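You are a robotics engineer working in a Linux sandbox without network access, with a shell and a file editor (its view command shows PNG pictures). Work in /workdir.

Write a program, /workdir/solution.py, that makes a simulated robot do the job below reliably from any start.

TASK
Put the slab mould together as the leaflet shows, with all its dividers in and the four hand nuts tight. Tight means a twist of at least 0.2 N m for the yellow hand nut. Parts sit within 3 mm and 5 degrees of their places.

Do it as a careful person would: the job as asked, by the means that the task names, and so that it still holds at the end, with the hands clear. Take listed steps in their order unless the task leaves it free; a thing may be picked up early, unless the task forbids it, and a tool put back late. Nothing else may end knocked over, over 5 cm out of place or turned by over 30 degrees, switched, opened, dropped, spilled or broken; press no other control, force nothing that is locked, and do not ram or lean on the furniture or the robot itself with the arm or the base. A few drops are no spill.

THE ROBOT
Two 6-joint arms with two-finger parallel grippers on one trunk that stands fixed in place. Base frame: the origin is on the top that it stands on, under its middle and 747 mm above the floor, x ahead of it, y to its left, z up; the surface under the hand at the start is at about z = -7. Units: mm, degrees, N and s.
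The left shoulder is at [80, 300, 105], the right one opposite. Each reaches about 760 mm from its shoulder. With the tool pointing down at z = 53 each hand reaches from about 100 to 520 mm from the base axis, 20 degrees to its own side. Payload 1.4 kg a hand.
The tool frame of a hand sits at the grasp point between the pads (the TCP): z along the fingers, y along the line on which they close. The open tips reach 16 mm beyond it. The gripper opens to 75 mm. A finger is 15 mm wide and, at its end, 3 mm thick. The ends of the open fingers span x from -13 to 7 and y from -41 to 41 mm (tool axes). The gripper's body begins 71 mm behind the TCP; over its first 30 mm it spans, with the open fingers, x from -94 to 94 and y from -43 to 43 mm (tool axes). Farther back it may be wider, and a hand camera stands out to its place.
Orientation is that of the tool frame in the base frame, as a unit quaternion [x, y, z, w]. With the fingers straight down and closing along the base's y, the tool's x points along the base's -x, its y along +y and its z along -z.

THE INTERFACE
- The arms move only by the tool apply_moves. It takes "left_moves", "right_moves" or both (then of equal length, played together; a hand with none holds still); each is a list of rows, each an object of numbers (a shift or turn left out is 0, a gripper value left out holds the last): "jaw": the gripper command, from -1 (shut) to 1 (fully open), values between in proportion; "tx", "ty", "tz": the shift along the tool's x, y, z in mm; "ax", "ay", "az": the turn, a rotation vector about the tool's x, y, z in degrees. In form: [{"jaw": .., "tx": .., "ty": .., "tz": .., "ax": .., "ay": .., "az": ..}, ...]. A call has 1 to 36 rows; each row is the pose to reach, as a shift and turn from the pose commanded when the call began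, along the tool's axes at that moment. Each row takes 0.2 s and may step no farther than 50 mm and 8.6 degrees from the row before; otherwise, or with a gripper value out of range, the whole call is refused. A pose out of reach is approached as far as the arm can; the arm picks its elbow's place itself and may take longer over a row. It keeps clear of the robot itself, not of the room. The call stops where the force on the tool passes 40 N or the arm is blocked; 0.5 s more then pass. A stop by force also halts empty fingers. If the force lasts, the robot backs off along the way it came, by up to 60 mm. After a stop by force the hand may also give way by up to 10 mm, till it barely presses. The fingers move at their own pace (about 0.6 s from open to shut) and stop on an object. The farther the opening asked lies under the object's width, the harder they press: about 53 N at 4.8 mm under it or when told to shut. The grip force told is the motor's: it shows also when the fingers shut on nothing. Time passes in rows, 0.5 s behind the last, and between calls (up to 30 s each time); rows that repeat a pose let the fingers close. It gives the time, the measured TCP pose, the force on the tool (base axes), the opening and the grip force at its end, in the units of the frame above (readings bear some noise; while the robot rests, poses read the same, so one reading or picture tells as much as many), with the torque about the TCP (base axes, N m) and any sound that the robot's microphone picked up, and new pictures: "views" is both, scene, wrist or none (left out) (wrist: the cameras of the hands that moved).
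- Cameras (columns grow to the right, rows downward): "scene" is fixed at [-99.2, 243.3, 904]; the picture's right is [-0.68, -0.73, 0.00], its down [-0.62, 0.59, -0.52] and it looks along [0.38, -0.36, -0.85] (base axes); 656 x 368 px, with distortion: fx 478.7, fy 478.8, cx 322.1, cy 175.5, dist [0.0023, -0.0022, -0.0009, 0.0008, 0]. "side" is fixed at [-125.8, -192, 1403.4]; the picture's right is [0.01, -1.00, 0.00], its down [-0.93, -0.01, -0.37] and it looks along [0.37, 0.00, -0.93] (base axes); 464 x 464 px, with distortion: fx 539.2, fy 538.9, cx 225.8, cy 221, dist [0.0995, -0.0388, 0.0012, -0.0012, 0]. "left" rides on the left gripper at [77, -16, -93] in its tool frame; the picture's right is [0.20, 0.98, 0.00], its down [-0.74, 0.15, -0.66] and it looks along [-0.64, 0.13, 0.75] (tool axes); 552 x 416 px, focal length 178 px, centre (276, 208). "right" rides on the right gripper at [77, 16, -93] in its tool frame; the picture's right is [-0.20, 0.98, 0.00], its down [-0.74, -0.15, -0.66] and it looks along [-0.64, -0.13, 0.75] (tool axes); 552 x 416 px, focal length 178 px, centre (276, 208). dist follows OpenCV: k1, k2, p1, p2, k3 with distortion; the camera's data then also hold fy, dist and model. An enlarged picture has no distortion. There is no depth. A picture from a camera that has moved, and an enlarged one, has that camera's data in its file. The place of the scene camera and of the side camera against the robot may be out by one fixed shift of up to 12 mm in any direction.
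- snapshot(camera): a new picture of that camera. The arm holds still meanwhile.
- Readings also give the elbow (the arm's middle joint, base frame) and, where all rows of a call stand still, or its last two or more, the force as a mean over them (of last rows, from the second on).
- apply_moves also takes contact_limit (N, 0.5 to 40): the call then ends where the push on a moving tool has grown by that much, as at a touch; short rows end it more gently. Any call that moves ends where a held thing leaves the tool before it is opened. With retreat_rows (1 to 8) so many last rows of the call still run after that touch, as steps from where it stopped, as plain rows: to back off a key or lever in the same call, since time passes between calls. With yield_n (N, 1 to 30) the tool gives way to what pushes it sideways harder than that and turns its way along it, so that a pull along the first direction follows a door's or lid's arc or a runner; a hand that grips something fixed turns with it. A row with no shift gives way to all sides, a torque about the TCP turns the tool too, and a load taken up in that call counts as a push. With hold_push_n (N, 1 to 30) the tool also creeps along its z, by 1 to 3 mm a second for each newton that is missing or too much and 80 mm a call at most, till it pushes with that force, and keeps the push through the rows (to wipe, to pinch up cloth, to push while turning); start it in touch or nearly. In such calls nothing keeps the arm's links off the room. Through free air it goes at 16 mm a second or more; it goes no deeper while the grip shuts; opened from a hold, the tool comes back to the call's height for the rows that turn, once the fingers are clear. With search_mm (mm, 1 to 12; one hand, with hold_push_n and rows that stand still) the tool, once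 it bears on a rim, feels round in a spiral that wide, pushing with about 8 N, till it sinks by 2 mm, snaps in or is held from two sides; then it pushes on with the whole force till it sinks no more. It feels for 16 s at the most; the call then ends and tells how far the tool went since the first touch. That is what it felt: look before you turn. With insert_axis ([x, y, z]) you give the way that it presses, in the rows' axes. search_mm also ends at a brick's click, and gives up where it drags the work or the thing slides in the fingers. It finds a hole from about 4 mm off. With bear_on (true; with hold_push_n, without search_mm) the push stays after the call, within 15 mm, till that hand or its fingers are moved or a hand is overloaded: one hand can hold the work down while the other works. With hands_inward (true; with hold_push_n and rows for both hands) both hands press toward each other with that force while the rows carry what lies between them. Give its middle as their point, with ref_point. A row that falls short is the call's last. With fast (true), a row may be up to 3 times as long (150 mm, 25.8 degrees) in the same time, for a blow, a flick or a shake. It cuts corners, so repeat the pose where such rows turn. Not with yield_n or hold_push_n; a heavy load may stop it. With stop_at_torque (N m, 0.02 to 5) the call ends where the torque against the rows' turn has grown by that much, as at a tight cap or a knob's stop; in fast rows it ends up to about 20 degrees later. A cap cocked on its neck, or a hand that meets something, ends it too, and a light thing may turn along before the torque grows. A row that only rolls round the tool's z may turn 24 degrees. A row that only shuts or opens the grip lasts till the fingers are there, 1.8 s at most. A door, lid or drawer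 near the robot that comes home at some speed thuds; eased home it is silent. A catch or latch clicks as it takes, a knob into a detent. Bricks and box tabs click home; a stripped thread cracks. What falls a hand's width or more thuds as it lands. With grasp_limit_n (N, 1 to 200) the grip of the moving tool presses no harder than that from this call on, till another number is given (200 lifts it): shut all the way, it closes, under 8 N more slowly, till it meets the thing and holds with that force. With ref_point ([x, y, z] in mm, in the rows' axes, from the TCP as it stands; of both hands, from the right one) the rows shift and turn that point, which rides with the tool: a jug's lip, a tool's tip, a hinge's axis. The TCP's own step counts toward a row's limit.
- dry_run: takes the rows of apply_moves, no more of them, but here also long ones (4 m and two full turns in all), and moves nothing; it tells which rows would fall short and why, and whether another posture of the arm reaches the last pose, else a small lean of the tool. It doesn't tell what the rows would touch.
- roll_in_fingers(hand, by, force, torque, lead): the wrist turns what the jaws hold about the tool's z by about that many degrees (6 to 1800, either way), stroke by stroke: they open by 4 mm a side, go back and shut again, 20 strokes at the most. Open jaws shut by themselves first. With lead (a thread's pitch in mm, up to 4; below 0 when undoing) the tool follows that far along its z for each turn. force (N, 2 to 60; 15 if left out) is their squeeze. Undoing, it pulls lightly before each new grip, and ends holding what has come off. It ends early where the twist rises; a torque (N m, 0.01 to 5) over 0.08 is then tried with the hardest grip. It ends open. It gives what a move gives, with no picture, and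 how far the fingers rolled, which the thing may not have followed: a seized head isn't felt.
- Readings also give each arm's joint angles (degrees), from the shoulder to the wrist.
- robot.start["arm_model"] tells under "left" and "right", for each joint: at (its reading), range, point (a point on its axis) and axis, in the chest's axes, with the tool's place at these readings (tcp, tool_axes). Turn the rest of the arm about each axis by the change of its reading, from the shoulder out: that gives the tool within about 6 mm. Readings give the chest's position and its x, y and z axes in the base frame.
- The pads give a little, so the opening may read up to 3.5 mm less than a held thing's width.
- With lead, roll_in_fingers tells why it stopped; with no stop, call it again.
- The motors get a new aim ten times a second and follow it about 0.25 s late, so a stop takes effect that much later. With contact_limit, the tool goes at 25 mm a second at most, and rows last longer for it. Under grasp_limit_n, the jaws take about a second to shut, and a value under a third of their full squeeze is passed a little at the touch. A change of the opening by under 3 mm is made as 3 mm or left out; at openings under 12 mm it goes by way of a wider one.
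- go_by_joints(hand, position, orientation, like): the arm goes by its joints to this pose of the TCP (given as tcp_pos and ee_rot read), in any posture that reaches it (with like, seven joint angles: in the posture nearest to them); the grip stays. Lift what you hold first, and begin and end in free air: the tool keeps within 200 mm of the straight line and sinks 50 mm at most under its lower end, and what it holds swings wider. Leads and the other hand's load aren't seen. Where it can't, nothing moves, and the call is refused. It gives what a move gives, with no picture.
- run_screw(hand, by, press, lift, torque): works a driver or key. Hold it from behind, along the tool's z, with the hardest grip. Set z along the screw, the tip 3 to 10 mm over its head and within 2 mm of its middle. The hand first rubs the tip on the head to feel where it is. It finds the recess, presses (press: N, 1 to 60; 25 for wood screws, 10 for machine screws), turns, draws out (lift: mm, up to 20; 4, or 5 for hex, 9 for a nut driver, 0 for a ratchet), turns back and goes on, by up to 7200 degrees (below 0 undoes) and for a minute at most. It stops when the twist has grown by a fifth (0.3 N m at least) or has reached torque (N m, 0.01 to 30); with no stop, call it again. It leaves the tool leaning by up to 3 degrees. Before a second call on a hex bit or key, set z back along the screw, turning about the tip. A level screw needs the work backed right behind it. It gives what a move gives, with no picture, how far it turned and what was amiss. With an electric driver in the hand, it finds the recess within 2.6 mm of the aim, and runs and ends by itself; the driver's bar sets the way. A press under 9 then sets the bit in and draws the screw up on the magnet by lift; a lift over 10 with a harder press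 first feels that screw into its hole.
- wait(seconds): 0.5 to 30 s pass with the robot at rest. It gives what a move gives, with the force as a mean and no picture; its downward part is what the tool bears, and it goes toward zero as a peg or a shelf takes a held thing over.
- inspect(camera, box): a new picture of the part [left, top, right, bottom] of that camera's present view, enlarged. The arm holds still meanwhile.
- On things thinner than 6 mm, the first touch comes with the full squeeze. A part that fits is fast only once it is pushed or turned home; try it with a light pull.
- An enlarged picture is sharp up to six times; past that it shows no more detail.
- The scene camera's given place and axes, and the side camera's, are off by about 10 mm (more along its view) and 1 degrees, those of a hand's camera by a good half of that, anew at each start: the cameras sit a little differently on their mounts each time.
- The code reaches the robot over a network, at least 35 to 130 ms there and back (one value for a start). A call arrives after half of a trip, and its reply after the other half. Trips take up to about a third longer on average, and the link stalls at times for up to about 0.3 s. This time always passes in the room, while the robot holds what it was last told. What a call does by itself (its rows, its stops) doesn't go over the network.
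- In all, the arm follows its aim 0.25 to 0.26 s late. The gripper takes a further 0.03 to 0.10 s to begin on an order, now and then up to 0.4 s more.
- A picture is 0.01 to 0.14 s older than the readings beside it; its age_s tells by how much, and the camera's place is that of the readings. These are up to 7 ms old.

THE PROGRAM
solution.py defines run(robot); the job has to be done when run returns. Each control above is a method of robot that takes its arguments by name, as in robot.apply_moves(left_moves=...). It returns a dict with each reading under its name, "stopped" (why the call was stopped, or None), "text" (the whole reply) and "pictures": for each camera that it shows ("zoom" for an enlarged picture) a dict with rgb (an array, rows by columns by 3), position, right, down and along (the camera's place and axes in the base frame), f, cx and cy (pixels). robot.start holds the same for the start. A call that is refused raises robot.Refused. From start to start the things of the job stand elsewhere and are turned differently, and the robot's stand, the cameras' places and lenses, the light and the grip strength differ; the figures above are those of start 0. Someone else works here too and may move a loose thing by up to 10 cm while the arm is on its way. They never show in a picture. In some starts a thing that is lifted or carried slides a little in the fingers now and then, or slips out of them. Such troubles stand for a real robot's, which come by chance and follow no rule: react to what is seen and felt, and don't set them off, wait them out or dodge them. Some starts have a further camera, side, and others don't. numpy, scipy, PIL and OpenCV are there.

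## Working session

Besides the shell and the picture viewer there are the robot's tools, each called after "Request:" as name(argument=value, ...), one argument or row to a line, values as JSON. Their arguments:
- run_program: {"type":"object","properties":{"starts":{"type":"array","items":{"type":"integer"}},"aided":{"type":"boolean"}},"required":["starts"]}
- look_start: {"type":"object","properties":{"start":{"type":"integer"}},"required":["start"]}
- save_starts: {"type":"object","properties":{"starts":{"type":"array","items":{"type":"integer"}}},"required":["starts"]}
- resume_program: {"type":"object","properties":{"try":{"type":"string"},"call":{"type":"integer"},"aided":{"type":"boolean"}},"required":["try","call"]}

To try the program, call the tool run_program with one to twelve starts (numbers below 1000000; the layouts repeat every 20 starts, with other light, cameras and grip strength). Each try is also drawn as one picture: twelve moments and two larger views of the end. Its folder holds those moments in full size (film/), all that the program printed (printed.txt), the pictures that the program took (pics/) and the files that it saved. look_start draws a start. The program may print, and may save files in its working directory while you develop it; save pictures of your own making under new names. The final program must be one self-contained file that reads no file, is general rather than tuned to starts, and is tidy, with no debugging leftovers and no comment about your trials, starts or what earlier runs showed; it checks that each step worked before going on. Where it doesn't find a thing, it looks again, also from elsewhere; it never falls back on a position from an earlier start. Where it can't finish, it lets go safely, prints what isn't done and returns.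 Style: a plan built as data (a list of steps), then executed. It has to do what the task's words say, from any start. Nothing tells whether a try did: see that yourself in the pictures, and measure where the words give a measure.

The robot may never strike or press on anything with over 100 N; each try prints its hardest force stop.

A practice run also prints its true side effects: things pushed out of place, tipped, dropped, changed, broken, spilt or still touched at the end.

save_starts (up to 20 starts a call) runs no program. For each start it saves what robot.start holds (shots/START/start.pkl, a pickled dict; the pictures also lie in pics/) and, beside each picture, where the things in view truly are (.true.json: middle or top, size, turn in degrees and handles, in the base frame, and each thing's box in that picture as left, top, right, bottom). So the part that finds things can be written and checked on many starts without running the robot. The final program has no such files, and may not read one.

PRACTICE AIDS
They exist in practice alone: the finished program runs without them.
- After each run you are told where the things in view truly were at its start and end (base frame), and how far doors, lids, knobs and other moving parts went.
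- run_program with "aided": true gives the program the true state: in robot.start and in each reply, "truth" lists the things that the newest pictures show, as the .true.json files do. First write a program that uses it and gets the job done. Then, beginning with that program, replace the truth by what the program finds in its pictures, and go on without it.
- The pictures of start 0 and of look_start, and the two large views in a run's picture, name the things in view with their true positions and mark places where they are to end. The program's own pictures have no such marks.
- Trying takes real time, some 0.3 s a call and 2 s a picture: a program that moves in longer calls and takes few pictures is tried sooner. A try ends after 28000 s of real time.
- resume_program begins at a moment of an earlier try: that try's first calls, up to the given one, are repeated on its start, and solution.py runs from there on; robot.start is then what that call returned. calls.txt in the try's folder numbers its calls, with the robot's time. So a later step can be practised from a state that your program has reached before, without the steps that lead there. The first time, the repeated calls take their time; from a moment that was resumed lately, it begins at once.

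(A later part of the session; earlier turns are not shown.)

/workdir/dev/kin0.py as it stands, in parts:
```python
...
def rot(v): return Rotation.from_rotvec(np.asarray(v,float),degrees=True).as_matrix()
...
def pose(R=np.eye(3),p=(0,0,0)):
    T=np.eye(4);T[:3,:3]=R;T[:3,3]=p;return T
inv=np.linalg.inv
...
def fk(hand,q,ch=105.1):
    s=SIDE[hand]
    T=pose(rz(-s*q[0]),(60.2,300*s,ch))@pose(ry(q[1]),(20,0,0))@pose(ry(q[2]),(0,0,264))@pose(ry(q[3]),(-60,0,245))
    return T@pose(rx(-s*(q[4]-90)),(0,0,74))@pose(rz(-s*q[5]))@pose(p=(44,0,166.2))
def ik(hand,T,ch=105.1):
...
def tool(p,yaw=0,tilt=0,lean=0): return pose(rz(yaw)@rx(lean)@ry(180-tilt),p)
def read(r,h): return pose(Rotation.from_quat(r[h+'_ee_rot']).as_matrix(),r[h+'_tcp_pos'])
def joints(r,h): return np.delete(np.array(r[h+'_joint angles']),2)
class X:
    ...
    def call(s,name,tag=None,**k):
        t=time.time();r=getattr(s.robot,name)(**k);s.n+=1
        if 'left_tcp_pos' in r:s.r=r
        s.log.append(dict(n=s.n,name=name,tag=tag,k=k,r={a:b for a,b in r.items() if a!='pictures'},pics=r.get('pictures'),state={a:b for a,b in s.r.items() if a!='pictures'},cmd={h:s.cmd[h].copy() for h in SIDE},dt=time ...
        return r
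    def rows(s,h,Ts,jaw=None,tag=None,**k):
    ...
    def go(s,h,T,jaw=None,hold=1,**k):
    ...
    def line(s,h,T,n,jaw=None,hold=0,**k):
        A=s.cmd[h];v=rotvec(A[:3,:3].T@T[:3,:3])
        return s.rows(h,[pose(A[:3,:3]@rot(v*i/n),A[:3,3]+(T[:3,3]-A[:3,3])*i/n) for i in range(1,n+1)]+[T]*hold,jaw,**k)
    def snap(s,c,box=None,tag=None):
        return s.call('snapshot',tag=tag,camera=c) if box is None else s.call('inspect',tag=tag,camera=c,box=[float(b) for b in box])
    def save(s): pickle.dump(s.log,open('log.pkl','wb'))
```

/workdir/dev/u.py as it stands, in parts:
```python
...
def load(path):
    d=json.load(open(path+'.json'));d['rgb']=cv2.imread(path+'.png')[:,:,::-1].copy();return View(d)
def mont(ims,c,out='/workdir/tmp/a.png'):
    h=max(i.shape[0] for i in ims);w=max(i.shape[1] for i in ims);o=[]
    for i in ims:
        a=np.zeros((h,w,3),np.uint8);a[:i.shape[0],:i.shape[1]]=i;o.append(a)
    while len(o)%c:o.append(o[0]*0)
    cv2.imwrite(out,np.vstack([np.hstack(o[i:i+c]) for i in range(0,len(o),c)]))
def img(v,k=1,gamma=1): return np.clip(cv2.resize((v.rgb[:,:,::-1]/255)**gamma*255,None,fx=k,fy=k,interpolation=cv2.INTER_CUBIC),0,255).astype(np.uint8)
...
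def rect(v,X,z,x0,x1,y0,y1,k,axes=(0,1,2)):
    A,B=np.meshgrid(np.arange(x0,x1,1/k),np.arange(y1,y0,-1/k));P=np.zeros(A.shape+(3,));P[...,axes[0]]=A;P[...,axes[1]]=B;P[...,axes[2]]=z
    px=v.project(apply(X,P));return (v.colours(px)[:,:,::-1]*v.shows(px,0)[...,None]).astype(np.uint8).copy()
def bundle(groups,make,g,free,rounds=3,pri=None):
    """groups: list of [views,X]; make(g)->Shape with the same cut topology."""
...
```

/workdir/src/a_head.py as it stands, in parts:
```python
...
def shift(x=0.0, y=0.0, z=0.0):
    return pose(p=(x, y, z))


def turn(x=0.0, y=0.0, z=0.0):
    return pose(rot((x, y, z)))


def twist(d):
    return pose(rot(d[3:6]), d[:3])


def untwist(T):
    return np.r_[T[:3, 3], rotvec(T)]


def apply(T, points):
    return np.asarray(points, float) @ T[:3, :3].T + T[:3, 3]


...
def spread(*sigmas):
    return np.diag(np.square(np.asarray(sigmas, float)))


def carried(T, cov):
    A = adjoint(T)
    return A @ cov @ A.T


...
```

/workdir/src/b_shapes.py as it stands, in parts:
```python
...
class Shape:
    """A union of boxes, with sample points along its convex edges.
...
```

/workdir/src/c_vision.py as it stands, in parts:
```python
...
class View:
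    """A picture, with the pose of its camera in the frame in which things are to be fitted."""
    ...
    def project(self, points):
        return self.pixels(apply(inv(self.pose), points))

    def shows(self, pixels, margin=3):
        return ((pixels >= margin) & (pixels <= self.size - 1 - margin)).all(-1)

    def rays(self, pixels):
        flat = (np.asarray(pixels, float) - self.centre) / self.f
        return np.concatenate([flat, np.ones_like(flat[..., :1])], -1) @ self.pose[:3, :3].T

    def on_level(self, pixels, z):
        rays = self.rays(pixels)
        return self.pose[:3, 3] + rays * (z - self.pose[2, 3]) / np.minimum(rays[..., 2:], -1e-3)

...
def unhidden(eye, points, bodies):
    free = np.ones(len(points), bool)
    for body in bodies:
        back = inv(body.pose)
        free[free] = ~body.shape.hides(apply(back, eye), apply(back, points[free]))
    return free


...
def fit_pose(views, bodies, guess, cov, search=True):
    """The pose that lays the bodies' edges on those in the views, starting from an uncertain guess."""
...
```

```bash
cd /workdir
cat dev/kin0.py > solution.py; cat >> solution.py <<'E'
def run(robot):
    x=X(robot)
    def look(h,tag):
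        x.snap(h,tag=tag);x.snap(h,[138,0,414,208],tag=tag)
    def jaws(h):
        for j in (1,.33,-.3,-.65,-1):
            x.rows(h,[x.cmd[h]]*2,jaw=j);x.snap(h,tag='jaw'+h);x.snap(h,[184,140,368,279],tag='jaw'+h)
        x.rows(h,[x.cmd[h]]*2,jaw=1)
    x.go('left',tool((200,550,130),60,0))
    x.go('right',tool((285,-230,45),90,0));jaws('right')
    for p,y,t in (((240,-470,120),-8,0),((330,-440,110),-20,0),((260,-520,120),10,0),((300,-420,120),-70,0),((400,-430,100),-90,0),((200,-440,120),-90,0),((300,-540,120),60,0),((250,-610,90),-8,0),((240,-660,80),-30,0)):
        x.go('right',tool((p[0],p[1],130),y,t));x.go('right',tool(p,y,t));look('right','wall')
    x.go('right',tool((200,-600,130),-60,0))
    x.go('left',tool((330,150,120),0,0))
    for p,y,t in (((300,150,100),0,0),((300,60,100),0,0),((350,190,100),-90,0),((350,100,100),-90,0),((300,100,100),-50,0),((330,60,100),60,0)):
        x.go('left',tool(p,y,t));look('left','div')
    x.go('left',tool((285,-60,120),-90,15));x.go('left',tool((285,-120,50),-90,15));jaws('left')
    x.go('left',tool((285,-60,120),-90,15));x.go('left',tool((280,200,200),-90,40))
    x.go('right',tool((330,-100,130),0,0))
    x.snap('left',tag='body');x.snap('left',[170,140,380,300],tag='body')
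    x.go('right',tool((285,-80,130),90,0))
    x.snap('left',tag='body');x.snap('left',[170,140,380,300],tag='body')
    x.rows('right',[x.cmd['right']]*2,jaw=-.6)
    x.snap('left',tag='body');x.snap('left',[170,140,380,300],tag='body')
    x.save()
E
```

```text
(no output)
```

Request:
run_program(
  starts=[0],
)

```text
start 0: the program ran to its end; ended at 90 s after 102 calls; force stops 0; side effects: none; picture: runs/007_start0/film.png
truly, at the start (base frame, mm): long mould wall middle [295.0, -516.0, 25.0], turned -8.0 degrees; short mould wall middle [307.0, -432.0, 25.0], turned -8.0 degrees; long mould wall middle [301.0, -474.0, 25.0], turned -8.0 degrees; short mould wall middle [462.0, -169.0, 17.0], turned -88.0 degrees; long divider middle [352.0, 179.0, 21.0], turned -1.0 degrees; long divider middle [352.0, 147.0, 21.0], turned -1.0 degrees; short divider middle [352.0, 115.0, 21.0], turned -1.0 degrees; short divider middle [351.0, 83.0, 21.0], turned -1.0 degrees; short divider middle [351.0, 51.0, 21.0], turned -1.0 degrees; short divider middle [351.0, 19.0, 21.0], turned -1.0 degrees; clamp bar middle [344.0, -581.0, -1.0], turned -3.0 degrees; clamp bar middle [309.0, -671.0, -1.0], turned 168.0 degrees; yellow hand nut middle [656.0, 122.0, 0.0], turned 48.0 degrees; yellow hand nut middle [534.0, 135.0, 0.0], turned -132.0 degrees; yellow hand nut middle [102.0, 86.0, 0.0], turned 29.0 degrees; yellow hand nut middle [166.0, 179.0, 0.0], turned -8.0 degrees
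truly, at the end (base frame, mm): long mould wall middle [295.0, -516.0, 25.0], turned -8.0 degrees; short mould wall middle [307.0, -432.0, 25.0], turned -8.0 degrees; long mould wall middle [301.0, -474.0, 25.0], turned -8.0 degrees; short mould wall middle [462.0, -169.0, 17.0], turned -88.0 degrees; long divider middle [352.0, 179.0, 21.0], turned -1.0 degrees; long divider middle [352.0, 147.0, 21.0], turned -1.0 degrees; short divider middle [352.0, 115.0, 21.0], turned -1.0 degrees; short divider middle [351.0, 83.0, 21.0], turned -1.0 degrees; short divider middle [351.0, 51.0, 21.0], turned -1.0 degrees; short divider middle [351.0, 19.0, 21.0], turned -1.0 degrees; clamp bar middle [344.0, -581.0, -1.0], turned -3.0 degrees; clamp bar middle [309.0, -671.0, -1.0], turned 168.0 degrees; yellow hand nut middle [656.0, 122.0, 0.0], turned 48.0 degrees; yellow hand nut middle [534.0, 135.0, 0.0], turned -132.0 degrees; yellow hand nut middle [102.0, 86.0, 0.0], turned 29.0 degrees; yellow hand nut middle [166.0, 179.0, 0.0], turned -8.0 degrees
unreachable [ 240. -660.  130.] [-60.29817069  42.19113509  45.57593686  92.23292804  90.
 -30.29817069]
```

```bash
cd /workdir; cat >> dev/u.py <<'E'
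def pv(l): return View(list(l['pics'].values())[0])
E
cat > dev/t.py <<'E'
from u import *
log=pickle.load(open('runs/007_start0/log.pkl','rb'))
J=[l for l in log if l['tag']=='jawright'];Bd=[l for l in log if l['tag']=='body'];JL=[l for l in log if l['tag']=='jawleft']
print([l['state']['right_grip_width'] for l in J[::2]],[l['state']['left_grip_width'] for l in JL[::2]])
mont([img(pv(l),gamma=.6) for l in (J[0],J[6],J[8],J[1],J[5],J[9],Bd[1],Bd[3],Bd[5])],3)
E
python3 dev/t.py
```

```text
[75.0, 50.1, 26.0, 13.0, 0.0] [75.0, 50.1, 26.0, 13.0, 0.0]
```

View /workdir/tmp/a.png

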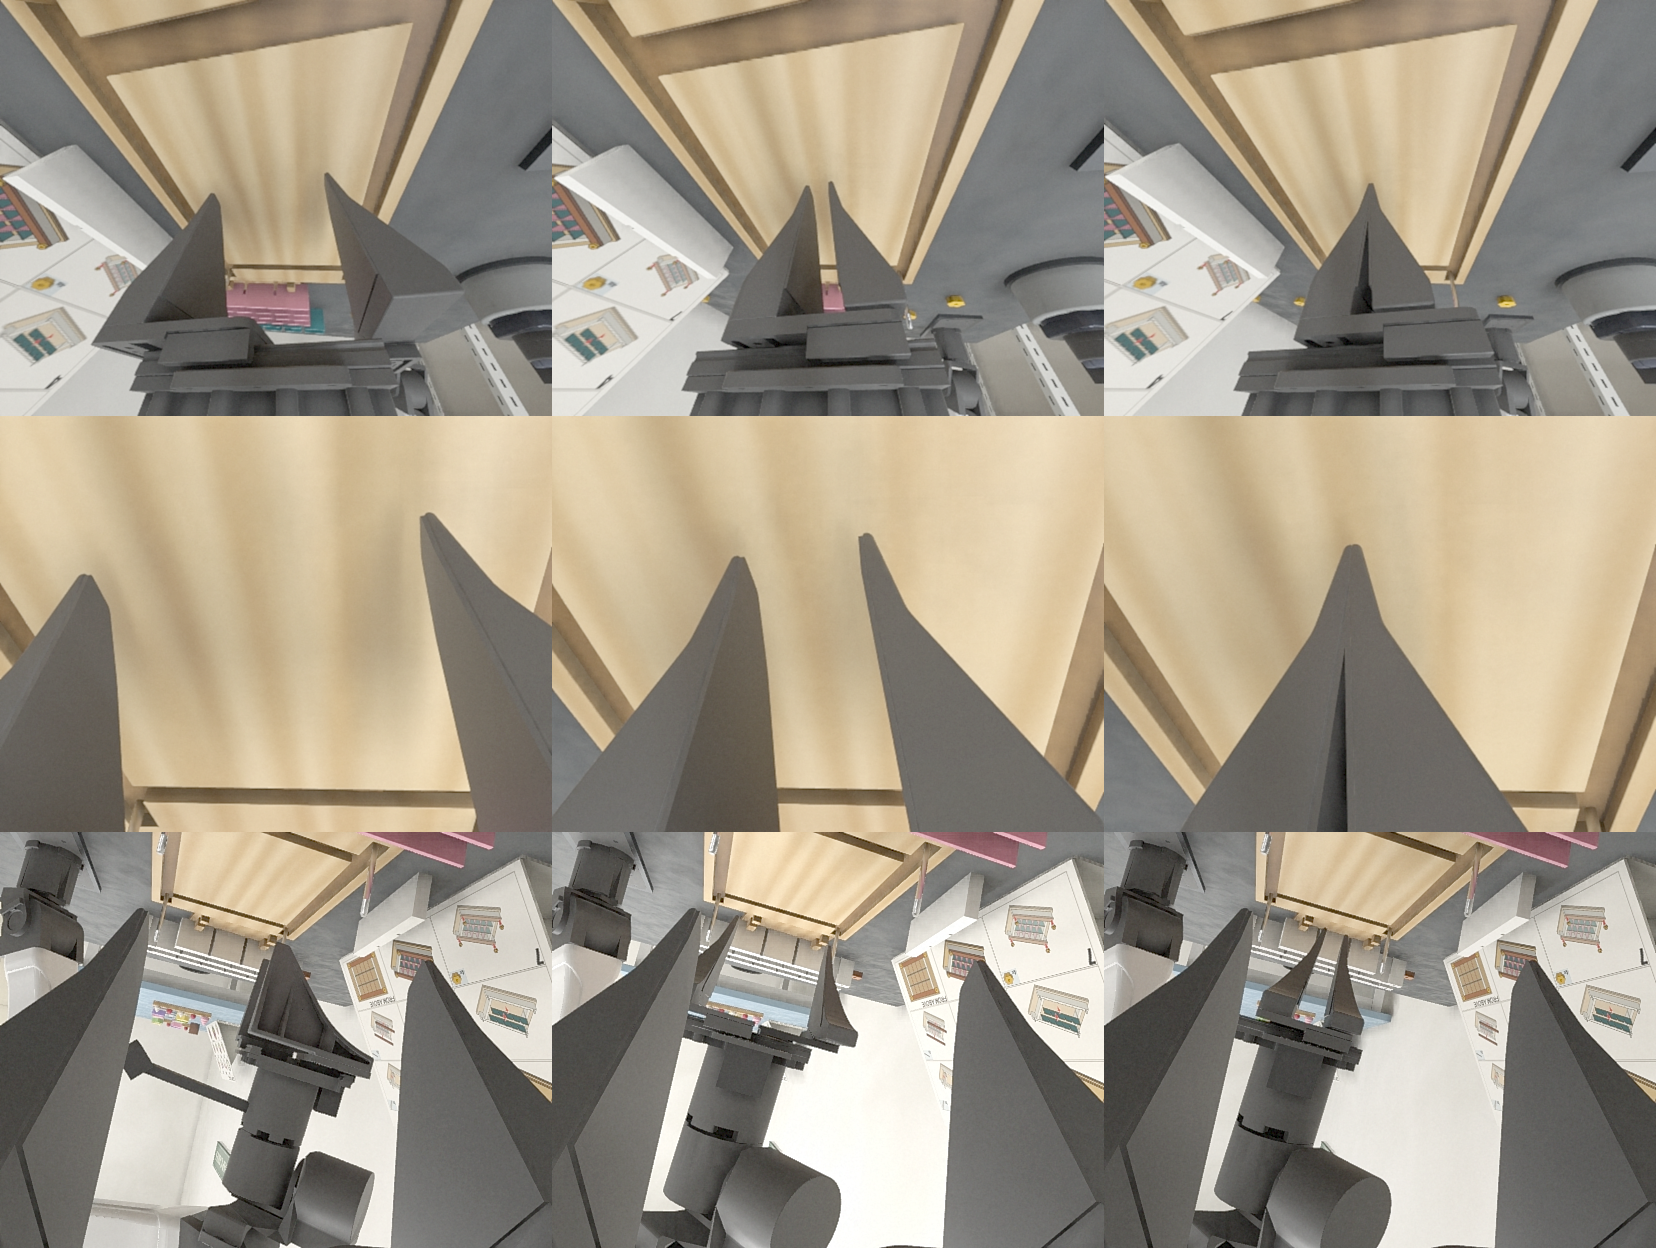

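```bash
cd /workdir; cat > dev/t.py <<'E'
from u import *
import kin0
from scipy.optimize import least_squares
log=pickle.load(open('runs/007_start0/log.pkl','rb'))
ims=[]
for h in ('right','left'):
    J=[l for l in log if l['tag']=='jaw'+h]
    Ms=[inv(kin0.read(l['state'],h))@pv(l).pose for l in log if l['pics'] and l['k'].get('camera')==h]
    M0=Ms[0]@twist(np.mean([untwist(inv(Ms[0])@M) for M in Ms],0));print(M0.round(4).tolist())
    obs=[]
    for l in J[1:8:2]:
        v=pv(l);v.pose=M0;w=l['state'][h+'_grip_width']
        dark=(v.rgb[...,0]<110)&(v.rgb[...,0]-v.rgb[...,2]<45);dark[300:]=0
        lab,n=ndimage.label(dark);tips=[]
        d=v.project([0,0,17])-v.project([0,0,16]);d/=norm(d)
        for k in range(1,n+1):
            p=np.argwhere(lab==k)[:,::-1]
            if len(p)>1500:s=p@d;tips.append(p[s>s.max()-3].mean(0))
        tips.sort(key=lambda t:t[0]);obs+=[(tips[0],-1,w),(tips[-1],1,w)]
    r=least_squares(lambda x:np.concatenate([v.project(x[:3]+rot([x[4],0,x[5]])@[0,s*(w/2+x[3]),0])-t for t,s,w in obs]+[x[4:]*.3]),[0,0,16,0,0,0])
    print(h,r.x,r.fun.std())
    M=shift(-3,0,16)@inv(pose(rot([r.x[4],0,r.x[5]]),r.x[:3]))@M0
    print('mount shift',M[:3,3]-M0[:3,3])
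    v=pv(J[0]);v.pose=M;s=-1 if h=='right' else 1
    def grid(im,x0,y1,k):
        im=((im/255)**.5*255).astype(np.uint8)
        for a in range(-200,200,10):
            X=int((a-x0)*k);Y=int((y1-a)*k)
            if 0<=X<im.shape[1]:im[::4,X]=(255,0,0);cv2.putText(im,str(a),(X,10),0,.35,(0,0,255))
            if 0<=Y<im.shape[0]:im[Y,::4]=(255,0,0);cv2.putText(im,str(a),(0,Y),0,.35,(0,0,255))
        return im
    ims.append(grid(rect(v,np.eye(4),s*37.5,-100,30,-80,25,4,(0,2,1)),-100,25,4))
    v=pv(J[8]);v.pose=M
    ims.append(grid(rect(v,np.eye(4),6,-50,50,-80,25,4,(1,2,0)),-50,25,4))
mont(ims,4)
E
python3 dev/t.py
```

```text
[[-0.2019, -0.7386, -0.6432, 77.6037], [0.9794, -0.1526, -0.1321, 15.2539], [-0.0006, -0.6566, 0.7542, -93.6448], [0.0, 0.0, 0.0, 1.0]]
right [14.64 -3.89  6.12  1.64 -0.51 -0.42] 0.2157524932311713
mount shift [-17.79   5.24  10.06]
[[0.2036, -0.7391, -0.6421, 78.1697], [0.979, 0.1536, 0.1337, -15.3661], [-0.0002, -0.6559, 0.7549, -92.1473], [0.0, 0.0, 0.0, 1.0]]
left [-27.27 -57.08  88.22 103.28 -45.6  -25.39] 12.531467333615717
mount shift [-31.07 205.96  27.19]
```

View /workdir/tmp/a.png

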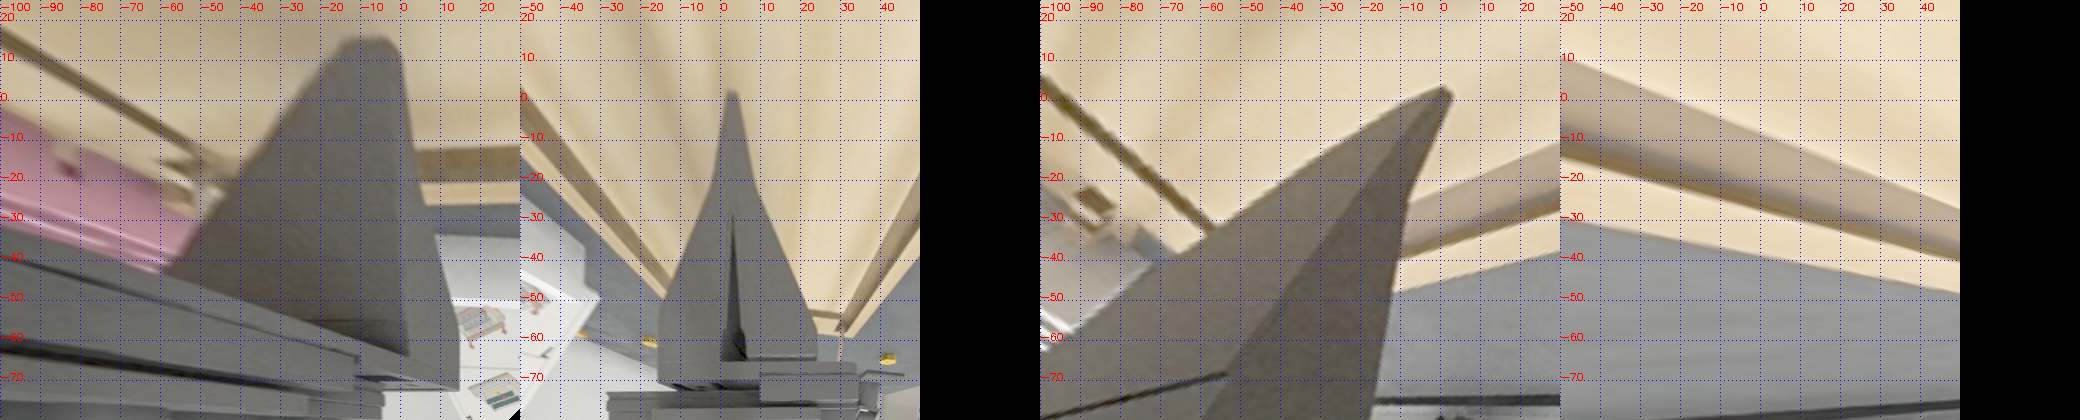

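```bash
cd /workdir; cat > dev/geo2.py <<'E'
from u import *
import kin0
log=pickle.load(open('runs/007_start0/log.pkl','rb'))
FING=Shape('black',[[(-25,24),(-60,60),(-71,15)],[(-94,40),(-80,80),(-130,-40)]])
def slotted(L,T,H,slots,mat='white'):
    # slots: (lo,hi,depth) on +y side
    B=[];x=-L/2
    for lo,hi,d in sorted(slots+[(-b,-a,d) for a,b,d in slots]):
        B+=[[(x,lo),(-T/2,T/2),(0,H)],[(lo,hi),(-T/2,T/2-d),(0,H)]];x=hi
    return Shape(mat,B+[[(x,L/2),(-T/2,T/2),(0,H)]])
def notched(L,T,H,slots,up,mat):
    B=[];x=-L/2
    for lo,hi,d in sorted(slots+[(-b,-a,d) for a,b,d in slots]):
        B+=[[(x,lo),(-T/2,T/2),(0,H)],[(lo,hi),(-T/2,T/2),(0,H-d) if up else (d,H)]];x=hi
    return Shape(mat,B+[[(x,L/2),(-T/2,T/2),(0,H)]])
LW=lambda g:slotted(g[0],g[1],g[2],[(g[3],g[4],g[9]),(g[5],g[6],g[9]),(g[7],g[8],g[10])])
SW=lambda g:slotted(g[0],g[1],g[2],[(g[3],g[4],g[5])])
LD=lambda g:notched(g[0],g[1],g[2],[(g[3],g[4],g[7]),(g[5],g[6],g[7])],1,'teal')
SD=lambda g:notched(g[0],g[1],g[2],[(g[3],g[4],g[5])],0,'pink')
BAR=lambda g:notched(g[0],g[1],g[2],[],0,'rust')
def views(tag,h):
    o=[]
    for i,l in enumerate(log):
        if l['name']=='snapshot' and l['tag']==tag:
            vs=[pv(l),pv(log[i+1])];T=kin0.read(l['state'],h);M=inv(T)@vs[0].pose
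            if h=='right':T=shift(0,-8,-2)@kin0.fk(h,kin0.ik(h,T)+[-.5,-.34,0,-6.27,-.31,-.44])@twist([-9,2.3,5.8,0,0,-2.2])
            for v in vs:v.pose=T@M;v.screens=[Body(FING,T)]
            o.append(vs)
    return o
def P(x,y,z,a):return shift(x,y,z)@turn(z=a)
gl=[302,15,48,19.5,24.5,63.5,68.5,107.5,123.5,3.6,3.5];gs=[164,15,48,24.5,29.5,3.5];gd=[222,4,40,19.5,24.5,63.5,68.5,20];gp=[164,4,40,24.5,29.5,20]
things=[('wall','right',LW,gl,P(295,-516,1,-8)),('wall','right',LW,gl,P(301,-474,1,-8)),('wall','right',SW,gs,P(307,-432,1,-8)),('wall','right',BAR,[302,22,12],P(344,-581,-7,-3)),('wall','right',BAR,[302,22,12],P(309,-671,-7,168)),
 ('div','left',LD,gd,P(352,179,1,-1)),('div','left',LD,gd,P(352,147,1,-1))]+[('div','left',SD,gp,P(351.3,y,1,-1)) for y in(115,83,51,19)]
G={}
for tag,h in(('wall','right'),('div','left')):
    tt=[t for t in things if t[0]==tag];Bs=[Body(t[2](t[3]),t[4]) for t in tt]
    for vs in views(tag,h):
        T=vs[0].screens[0].pose
        f=fit_pose(vs,Bs,np.eye(4),carried(T,spread(10,10,8,3,3,3)));print(tag,round(f.support,2),untwist(inv(T)@f.pose@T))
        for k,t in enumerate(tt):
            import copy
            v2=[copy.copy(v) for v in vs]
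            for v in v2:v.screens=v.screens+[Body(b.shape,f.pose@b.pose) for j,b in enumerate(Bs) if j!=k]
            f2=fit_pose(v2,[Body(Bs[k].shape,np.eye(4))],f.pose@t[4],spread(1,1,1,.5,.5,.5))
            if f2.support>.55 and f2.count>40:G.setdefault(t[2],[]).append([v2,f2.pose])
for mk,g,free in((LW,gl,range(1,11)),(SW,gs,range(1,6)),(LD,gd,range(1,8)),(SD,gp,range(1,6))):
    print(len(G[mk]));bundle(G[mk],mk,g,list(free),3)
ims=[]
def grid(im,x0,y1,k,st=5):
    for a in range(-200,200,st):
        X=int(round((a-x0)*k));Y=int(round((y1-a)*k))
        if 0<=X<im.shape[1]:im[::5,X]=(255,0,0);cv2.putText(im,str(a),(X,10),0,.35,(0,255,0))
        if 0<=Y<im.shape[0]:im[Y,::5]=(255,0,0);cv2.putText(im,str(a),(0,Y),0,.35,(0,255,0))
    return im
def best(mk,z,x0,x1,y0,y1,k,axes=(0,1,2)):
    c=[]
    for vs,X in G[mk]:
      for F in (np.eye(4),)+((turn(z=180),) if mk not in(LW,SW) else ()):
        for v in vs:
            p=np.zeros((4,3));p[:,axes[0]]=x0+3,x1-3,x1-3,x0+3;p[:,axes[1]]=y0+3,y0+3,y1-3,y1-3;p[:,axes[2]]=z
            q=v.project(apply(X@F,p));eye=apply(inv(X@F),v.pose[:3,3])
            if v.shows(q).all() and (eye[axes[2]]-z)*z>0 and unhidden(v.pose[:3,3],apply(X@F,p),v.screens).all():c.append((cv2.contourArea(q.astype(np.float32)),v,X@F))
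    _,v,X=max(c,key=lambda a:a[0]);ims.append(grid(rect(v,X,z,x0,x1,y0,y1,k,axes),x0,y1,k))
best(LW,48,-153,-105,-12,12,12);best(BAR,12,-153,-120,-13,13,14);best(LW,48,-75,-55,-10,10,20)
best(LD,2,55,115,-3,43,9,(0,2,1));best(LD,2,-35,35,-3,43,8,(0,2,1));best(SD,2,20,86,-3,43,9,(0,2,1))
mont(ims,3)
E
python3 dev/geo2.py
```

```text
wall 0.76 [-24.93  -8.29   3.27   0.82   0.02   0.99]
wall 0.74 [-27.13  -3.51   3.29   0.39  -0.14   0.68]
wall 0.76 [-22.54 -14.83   2.4    0.98   1.07   0.59]
wall 0.55 [  1.86 -18.91  -1.     0.35   0.07   1.05]
wall 0.56 [ -7.1  -20.12   0.59   0.69  -0.29   1.15]
wall 0.75 [-11.7   24.84   3.56  -0.11  -0.12   0.73]
wall 0.79 [ -1.71 -27.35   1.88  -0.18   0.46   0.66]
wall 0.68 [-17.72 -10.2   -0.32   0.42   0.79   0.55]
wall 0.91 [-21.03  -3.87  -0.8    0.72   1.11   0.67]
div 0.78 [ 6.91  2.18  0.55 -1.44 -0.72  6.63]
div 0.84 [ 7.97  1.48 -0.57 -1.3  -2.1   6.82]
div 0.87 [ 5.53  7.5  -1.64 -0.57  0.94  5.95]
div 0.47 [  6.79 -17.72  -2.3   -0.82   0.65   6.3 ]
div 0.75 [ 3.33  3.99 -1.76 -1.87  0.01  6.32]
div 0.88 [10.24  3.8   0.41  0.03 -2.62  6.01]
12
[302.    15.33  48.02  19.58  24.36  63.48  68.3  107.62 123.36   3.94   3.94] 0.849
[302.    15.33  48.26  19.6   24.35  63.49  68.27 107.57 123.32   3.97   3.96] 0.863
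[302.    15.34  48.21  19.58  24.32  63.46  68.23 107.58 123.31   3.96   3.98] 0.864
sd [0.04 0.31 0.07 0.08 0.12 0.12 0.12 0.11 0.07 0.08]
4
[164.    14.94  48.85  24.44  29.47   3.91] 0.881
[164.    14.93  48.99  24.46  29.49   3.94] 0.892
[164.    14.93  49.02  24.46  29.49   3.95] 0.886
sd [0.09 1.23 0.2  0.21 0.14]
8
[222.     3.89  39.07  19.35  24.13  63.39  68.67  20.09] 0.832
[222.     3.87  39.14  19.41  24.09  63.39  68.75  20.29] 0.842
[222.     3.87  39.04  19.38  23.89  63.2   68.69  20.4 ] 0.842
sd [0.05 0.79 0.55 0.37 0.26 0.26 0.5 ]
14
[164.     3.86  39.34  24.53  29.7   20.12] 0.883
[164.     3.85  39.5   24.56  29.76  20.49] 0.887
[164.     3.85  39.56  24.58  29.8   20.56] 0.885
sd [0.05 1.02 0.17 0.18 0.8 ]
```

View /workdir/tmp/a.png

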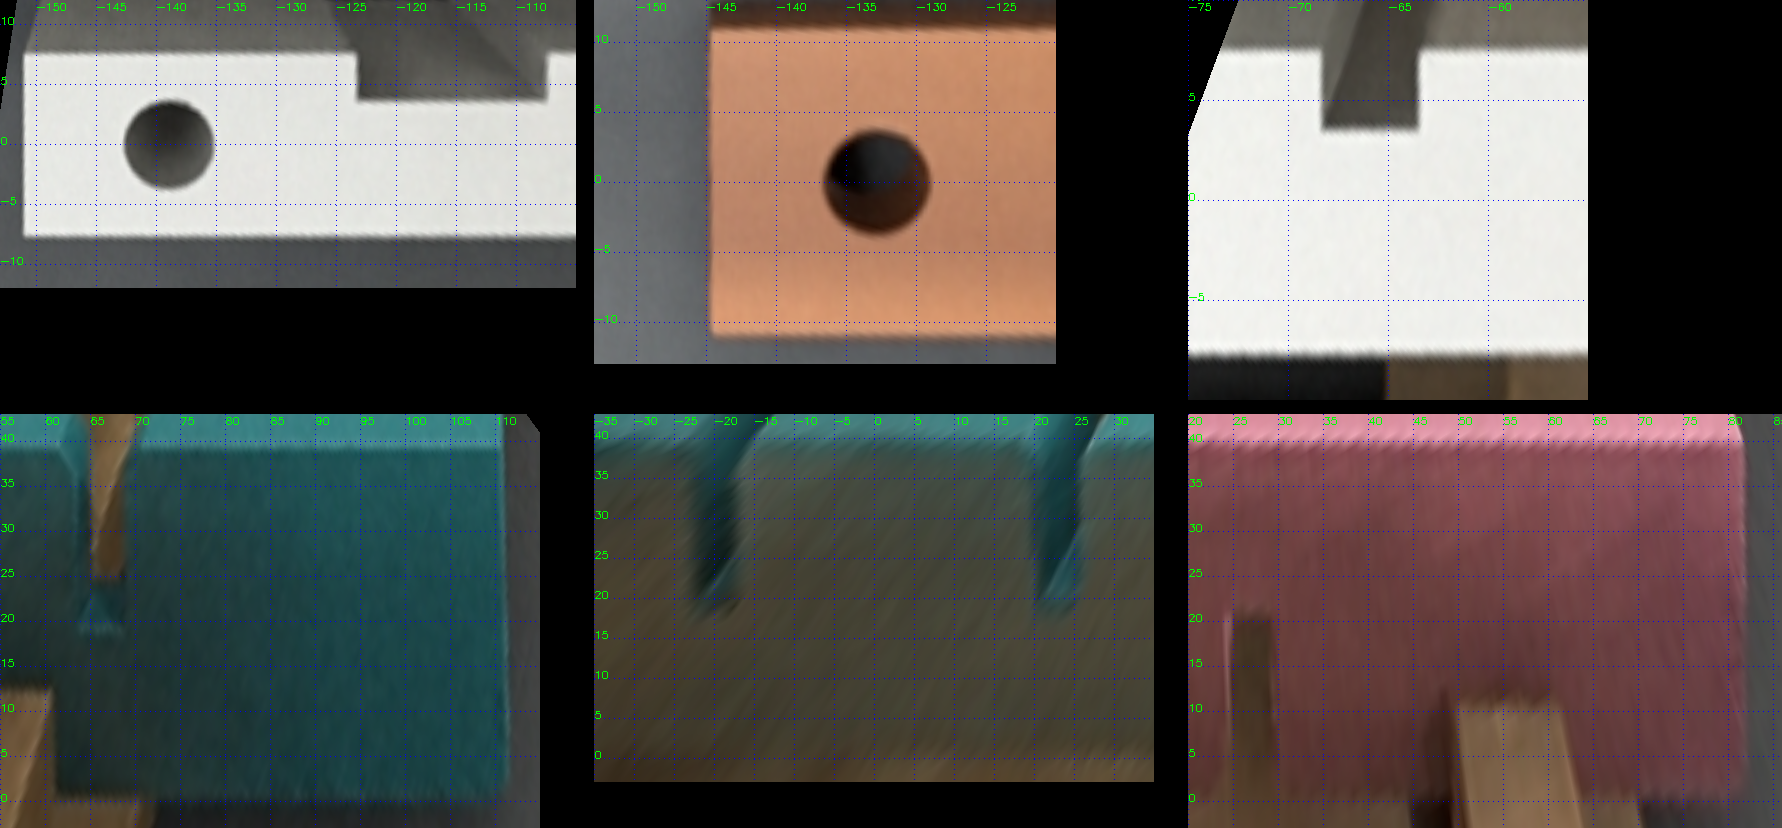

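```bash
cd /workdir; cat >> dev/u.py <<'E'
def grid(im,x0,y1,k,st=5):
    for a in range(-1000,1000,st):
        X=int(round((a-x0)*k));Y=int(round((y1-a)*k))
        if 0<=X<im.shape[1]:im[::5,X]=(255,0,0);cv2.putText(im,str(a),(X,10),0,.35,(0,255,0))
        if 0<=Y<im.shape[0]:im[Y,::5]=(255,0,0);cv2.putText(im,str(a),(0,Y),0,.35,(0,255,0))
    return im
E
cat > dev/t.py <<'E'
from u import *
log=pickle.load(open('runs/006_start0/log.pkl','rb'))
D=pickle.load(open('tmp/arm0.pkl','rb'))
V=[]
for d,i in zip(D,[i for i,l in enumerate(log) if l['name']=='snapshot' and l['tag']=='cal']):
    d[3][:3,3]*=.994
    if d[5][1]>.93:
        for l in log[i:i+2]:v=pv(l);v.pose=d[3];V.append(v)
c=[]
for v in V:
  for sx in(1,-1):
    for sy in(1,-1):
        p=np.array([139*sx,86.5*sy,0]);q=v.project([p+(0,0,-6),p+(0,0,80)])
        if v.shows(q).all() and (v.f>200 or q[:,1].max()<190):e=v.pose[:3,3]-p;c.append((norm(q[0]-q[1]),v,pose(p=p)@turn(z=np.degrees(np.arctan2(e[1],e[0]))+90)))
c.sort(key=lambda a:-a[0])
ims=[grid(rect(v,X,0,-12,12,-8,82,7,(0,2,1)),-12,82,7) for _,v,X in c[:6]]
for _,v,X in c[:6]:print(apply(inv(X),v.pose[:3,3]))
im=np.hstack(ims)
v=load('runs/004_start0/pics/048_zoom');p=v.on_level([937-552,1053-832],6)
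a=grid(rect(v,pose(p=p),0,-15,15,-15,15,10),-15,15,10)
b=img(load('runs/003_start0/pics/009_zoom'),6)[120:435,810:1110]
z=np.zeros((630,300,3),np.uint8);z[:300]=a;z[315:]=b
cv2.imwrite('tmp/a.png',np.hstack([im,z]))
# leaflet
s=load('runs/003_start0/pics/002_zoom');t=load('shots/0/pics/000_scene')
def tri(a,b):
    A=np.zeros((3,3));y=np.zeros(3)
    for v,p in((s,a),(t,b)):
        d=v.rays(p);d/=norm(d);M=np.eye(3)-np.outer(d,d);A+=M;y+=M@v.pose[:3,3]
    return np.linalg.solve(A,y)
print(tri((14,106),(152,29)),tri((34,357),(222,154)),s.on_level((443,111),200),s.on_level((14,106),200))
E
python3 dev/t.py
```

```text
[  -0.   -123.69  169.87]
[   0.   -122.61  182.33]
[  -0.   -184.69  187.34]
[   0.   -190.31  197.25]
[   0.   -243.58  172.12]
[   0.   -187.62  186.06]
[673.69 -18.71 241.39] [530.47 -17.91 -46.39] [ 701.5  -450.38  200.  ] [703.26 -11.84 200.  ]
```

View /workdir/tmp/a.png

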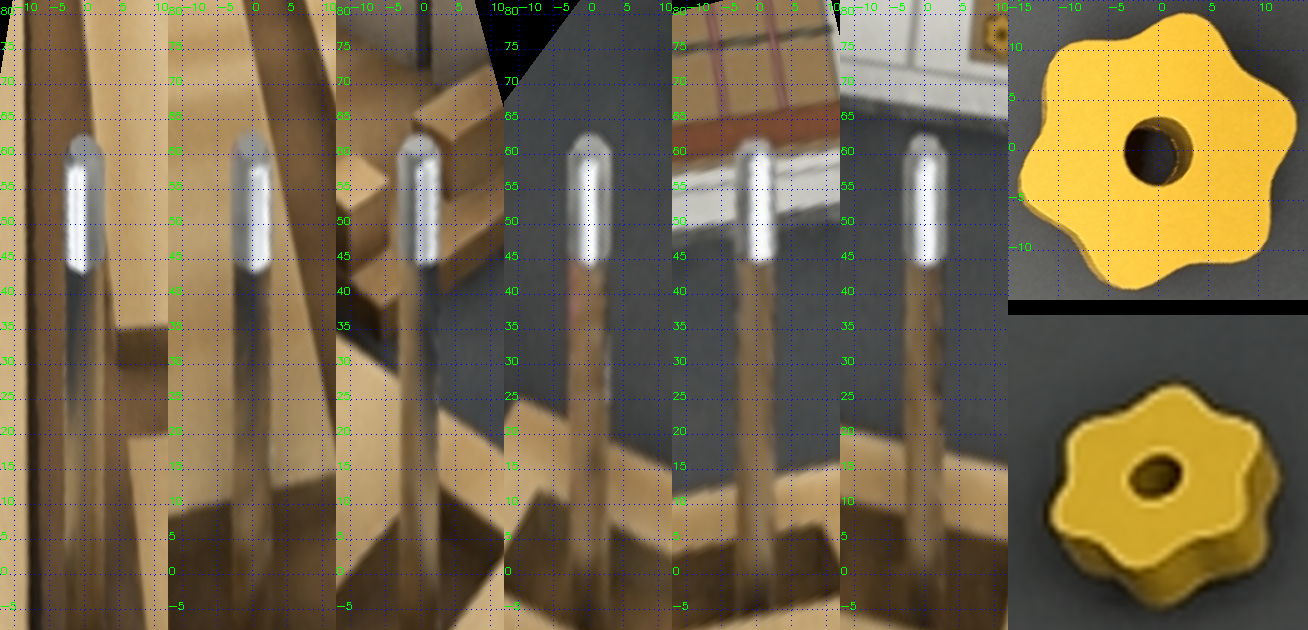

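```bash
cd /workdir
cat dev/kin0.py > solution.py; cat >> solution.py <<'E'
def run(robot):
    np.set_printoptions(suppress=True,precision=2,linewidth=150)
    x=X(robot);h='right';rng=np.random.default_rng(0)
    x.go('left',tool((200,550,130),60,0))
    T0=tool((330,-150,120),80,10);x.go(h,T0)
    def err(): return np.array(x.r[h+'_tcp_pos'])-x.cmd[h][:3,3]
    for name,amps in (('plain',[0]),('hold',[0]*10),('d.5',[.5,-.42,.34,-.26,.18,-.1,0]),('d.3',[.3,-.3,.25,-.25,.2,-.2,.15,-.15,.1,-.1,0]),('slow',[.4,.4,-.33,-.33,.27,.27,-.2,-.2,.14,.14,-.07,0]),('d1',[1,-.9,.8,-.7,.6,-.5,.45,-.4,.35,-.3,.25,-.2,.15,-.1,0])):
        E=[]
        for k in range(10):
            T=pose(p=rng.uniform(-4,4,3))@T0;q=ik(h,T)
            x.rows(h,[fk(h,q+a*np.array([1,1,-1,1,1,1])) for a in amps]);E.append(np.r_[err(),joints(x.r,h)-q])
        print(name,np.mean(E,0),'sd',np.std(E,0))
    T=tool((290,-180,50),80,10);x.go(h,tool((290,-180,110),80,10),jaw=-1);x.line(h,T,3)
    for z in list(range(40,9,-2))+[14,18,22,26,30,40]:
        x.line(h,tool((290,-180,z),80,10),1,hold=2);print(z,err(),x.r[h+'_wrist_force'])
    r=x.line(h,tool((290,-180,0),80,10),10,contact_limit=4);print(r['text'][r['text'].find('right_tcp'):])
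    for k in range(2):
        r=x.call('apply_moves',right_moves=[dict(tz=-10*k)]*2);print(r[h+'_tcp_pos'],r[h+'_wrist_force'])
    r=x.call('apply_moves',right_moves=[dict(tz=0)]*10,hold_push_n=3);print(r['text'][r['text'].find('right_tcp'):])
    for k in range(2):
        r=x.call('apply_moves',right_moves=[dict(tz=-15*k)]*2);print(r[h+'_tcp_pos'],r[h+'_wrist_force'])
E
```

```text
(no output)
```

Request:
run_program(
  starts=[0],
)

```text
start 0: the program ran to its end; ended at 188 s after 92 calls; force stops 0; side effects: none; picture: runs/008_start0/film.png
truly, at the start (base frame, mm): long mould wall middle [295.0, -516.0, 25.0], turned -8.0 degrees; short mould wall middle [307.0, -432.0, 25.0], turned -8.0 degrees; long mould wall middle [301.0, -474.0, 25.0], turned -8.0 degrees; short mould wall middle [462.0, -169.0, 17.0], turned -88.0 degrees; long divider middle [352.0, 179.0, 21.0], turned -1.0 degrees; long divider middle [352.0, 147.0, 21.0], turned -1.0 degrees; short divider middle [352.0, 115.0, 21.0], turned -1.0 degrees; short divider middle [351.0, 83.0, 21.0], turned -1.0 degrees; short divider middle [351.0, 51.0, 21.0], turned -1.0 degrees; short divider middle [351.0, 19.0, 21.0], turned -1.0 degrees; clamp bar middle [344.0, -581.0, -1.0], turned -3.0 degrees; clamp bar middle [309.0, -671.0, -1.0], turned 168.0 degrees; yellow hand nut middle [656.0, 122.0, 0.0], turned 48.0 degrees; yellow hand nut middle [534.0, 135.0, 0.0], turned -132.0 degrees; yellow hand nut middle [102.0, 86.0, 0.0], turned 29.0 degrees; yellow hand nut middle [166.0, 179.0, 0.0], turned -8.0 degrees
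truly, at the end (base frame, mm): long mould wall middle [295.0, -516.0, 25.0], turned -8.0 degrees; short mould wall middle [307.0, -432.0, 25.0], turned -8.0 degrees; long mould wall middle [301.0, -474.0, 25.0], turned -8.0 degrees; short mould wall middle [462.0, -169.0, 17.0], turned -88.0 degrees; long divider middle [352.0, 179.0, 21.0], turned -1.0 degrees; long divider middle [352.0, 147.0, 21.0], turned -1.0 degrees; short divider middle [352.0, 115.0, 21.0], turned -1.0 degrees; short divider middle [351.0, 83.0, 21.0], turned -1.0 degrees; short divider middle [351.0, 51.0, 21.0], turned -1.0 degrees; short divider middle [351.0, 19.0, 21.0], turned -1.0 degrees; clamp bar middle [344.0, -581.0, -1.0], turned -3.0 degrees; clamp bar middle [309.0, -671.0, -1.0], turned 168.0 degrees; yellow hand nut middle [656.0, 122.0, 0.0], turned 48.0 degrees; yellow hand nut middle [534.0, 135.0, 0.0], turned -132.0 degrees; yellow hand nut middle [102.0, 86.0, 0.0], turned 29.0 degrees; yellow hand nut middle [166.0, 179.0, 0.0], turned -8.0 degrees
6 0.09]
d1 [ 0.12 -0.26 -0.62 -0.05  0.09 -0.01 -0.03  0.05 -0.01] sd [0.46 0.33 0.43 0.06 0.08 0.12 0.11 0.09 0.1 ]
40 [1.  1.5 2.3] [-0.5, -0.3, 0.5]
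38 [0.8 0.9 2.1] [0.6, 1.0, 0.6]
36 [0.7 0.8 1.5] [-1.0, -0.2, 0.0]
34 [1.5 0.6 1.8] [0.1, 0.4, 0.1]
32 [1.5 1.  1.9] [0.2, 0.5, 0.6]
30 [1.1 0.3 1.3] [0.1, 0.3, 0.5]
28 [1.4 0.4 1. ] [0.6, 0.4, 0.2]
26 [0.8 0.1 1.7] [-0.1, 0.0, 0.3]
24 [1.1 0.9 1.9] [-1.0, -1.5, 2.7]
22 [1.3 0.5 3.8] [-0.3, 1.1, 3.5]
20 [1.1 1.  5.8] [-0.3, -1.6, 3.8]
18 [1.2 0.9 7.8] [-1.4, -1.0, 6.5]
16 [1.1 1.  9.7] [-0.6, 0.1, 9.3]
14 [ 0.9  1.1 11.5] [-0.8, 0.0, 11.5]
12 [ 1.   1.1 13.6] [-2.5, -1.7, 12.3]
10 [ 1.2  0.7 15.6] [-3.6, -1.4, 14.0]
14 [ 1.2  0.7 11.6] [-2.3, -0.9, 11.1]
18 [1.3 0.5 7.6] [-3.5, -0.3, 8.0]
22 [1.  0.8 3.7] [-1.7, -2.2, 3.5]
26 [ 0.7  0.4 -0.1] [-1.5, -1.1, 1.1]
30 [ 0.   0.4 -2.5] [-1.0, -0.2, 0.1]
40 [-0.3  0.1 -3.9] [0.6, 0.1, -0.3]
87 stopped in row 6 (right hand): the force on the tool changed by as much as was asked; the commanded pose now lies on the row's line, as far along as the tool got ["stopped in row 6 (right hand): the force on the tool changed by as much as was asked; the commanded pose now lies on the row's line, as far along as the tool got"]
right_tcp_pos: [291.3, -179.4, 26.0]
right_ee_rot: [-0.639, 0.764, 0.054, 0.069]
right_wrist_force: [-0.5, 0.0, 1.0]
right_moment: [0.03, 0.03, 0.03]
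right_grip_width: 0.0
right_finger_force: 41.5
right_joint angles: [30.0, 1.7, 0.0, 125.0, 46.6, 82.5, -49.4]
right_elbow: [84.0, -286.0, 369.1]
right joints allow a turn about the tool's z of: [180.0, -70.0]
chest position: [0.2, -0.0, 105.1]
chest axes: [[1.0, 0.0, 0.0], [0.0, 1.0, 0.0], [0.0, 0.0, 1.0]]
stopped in row 6 (right hand): the force on the tool changed by as much as was asked; the commanded pose now lies on the row's line, as far along as the tool got
[291.3, -179.4, 26.0] [-0.1, 0.5, 1.0]
[288.2, -181.4, 33.3] [0.0, -0.7, -0.2]
right_tcp_pos: [291.0, -178.9, 26.0]
right_ee_rot: [-0.64, 0.763, 0.055, 0.068]
right_wrist_force: [0.0, -0.1, 3.9]
right_mean force: [0.12, 0.06, 3.21]
right_moment: [0.1, -0.01, 0.04]
right_grip_width: 0.0
right_finger_force: 40.5
right_joint angles: [30.2, 1.8, 0.0, 124.8, 46.7, 82.5, -49.4]
right_elbow: [84.0, -285.9, 368.9]
right joints allow a turn about the tool's z of: [180.0, -70.0]
chest position: [0.2, -0.0, 105.1]
chest axes: [[1.0, 0.0, 0.0], [0.0, 1.0, 0.0], [0.0, 0.0, 1.0]]
[291.0, -178.9, 26.0] [0.5, -1.3, 4.6]
[287.5, -182.6, 32.4] [-0.4, 0.3, -1.0]
```

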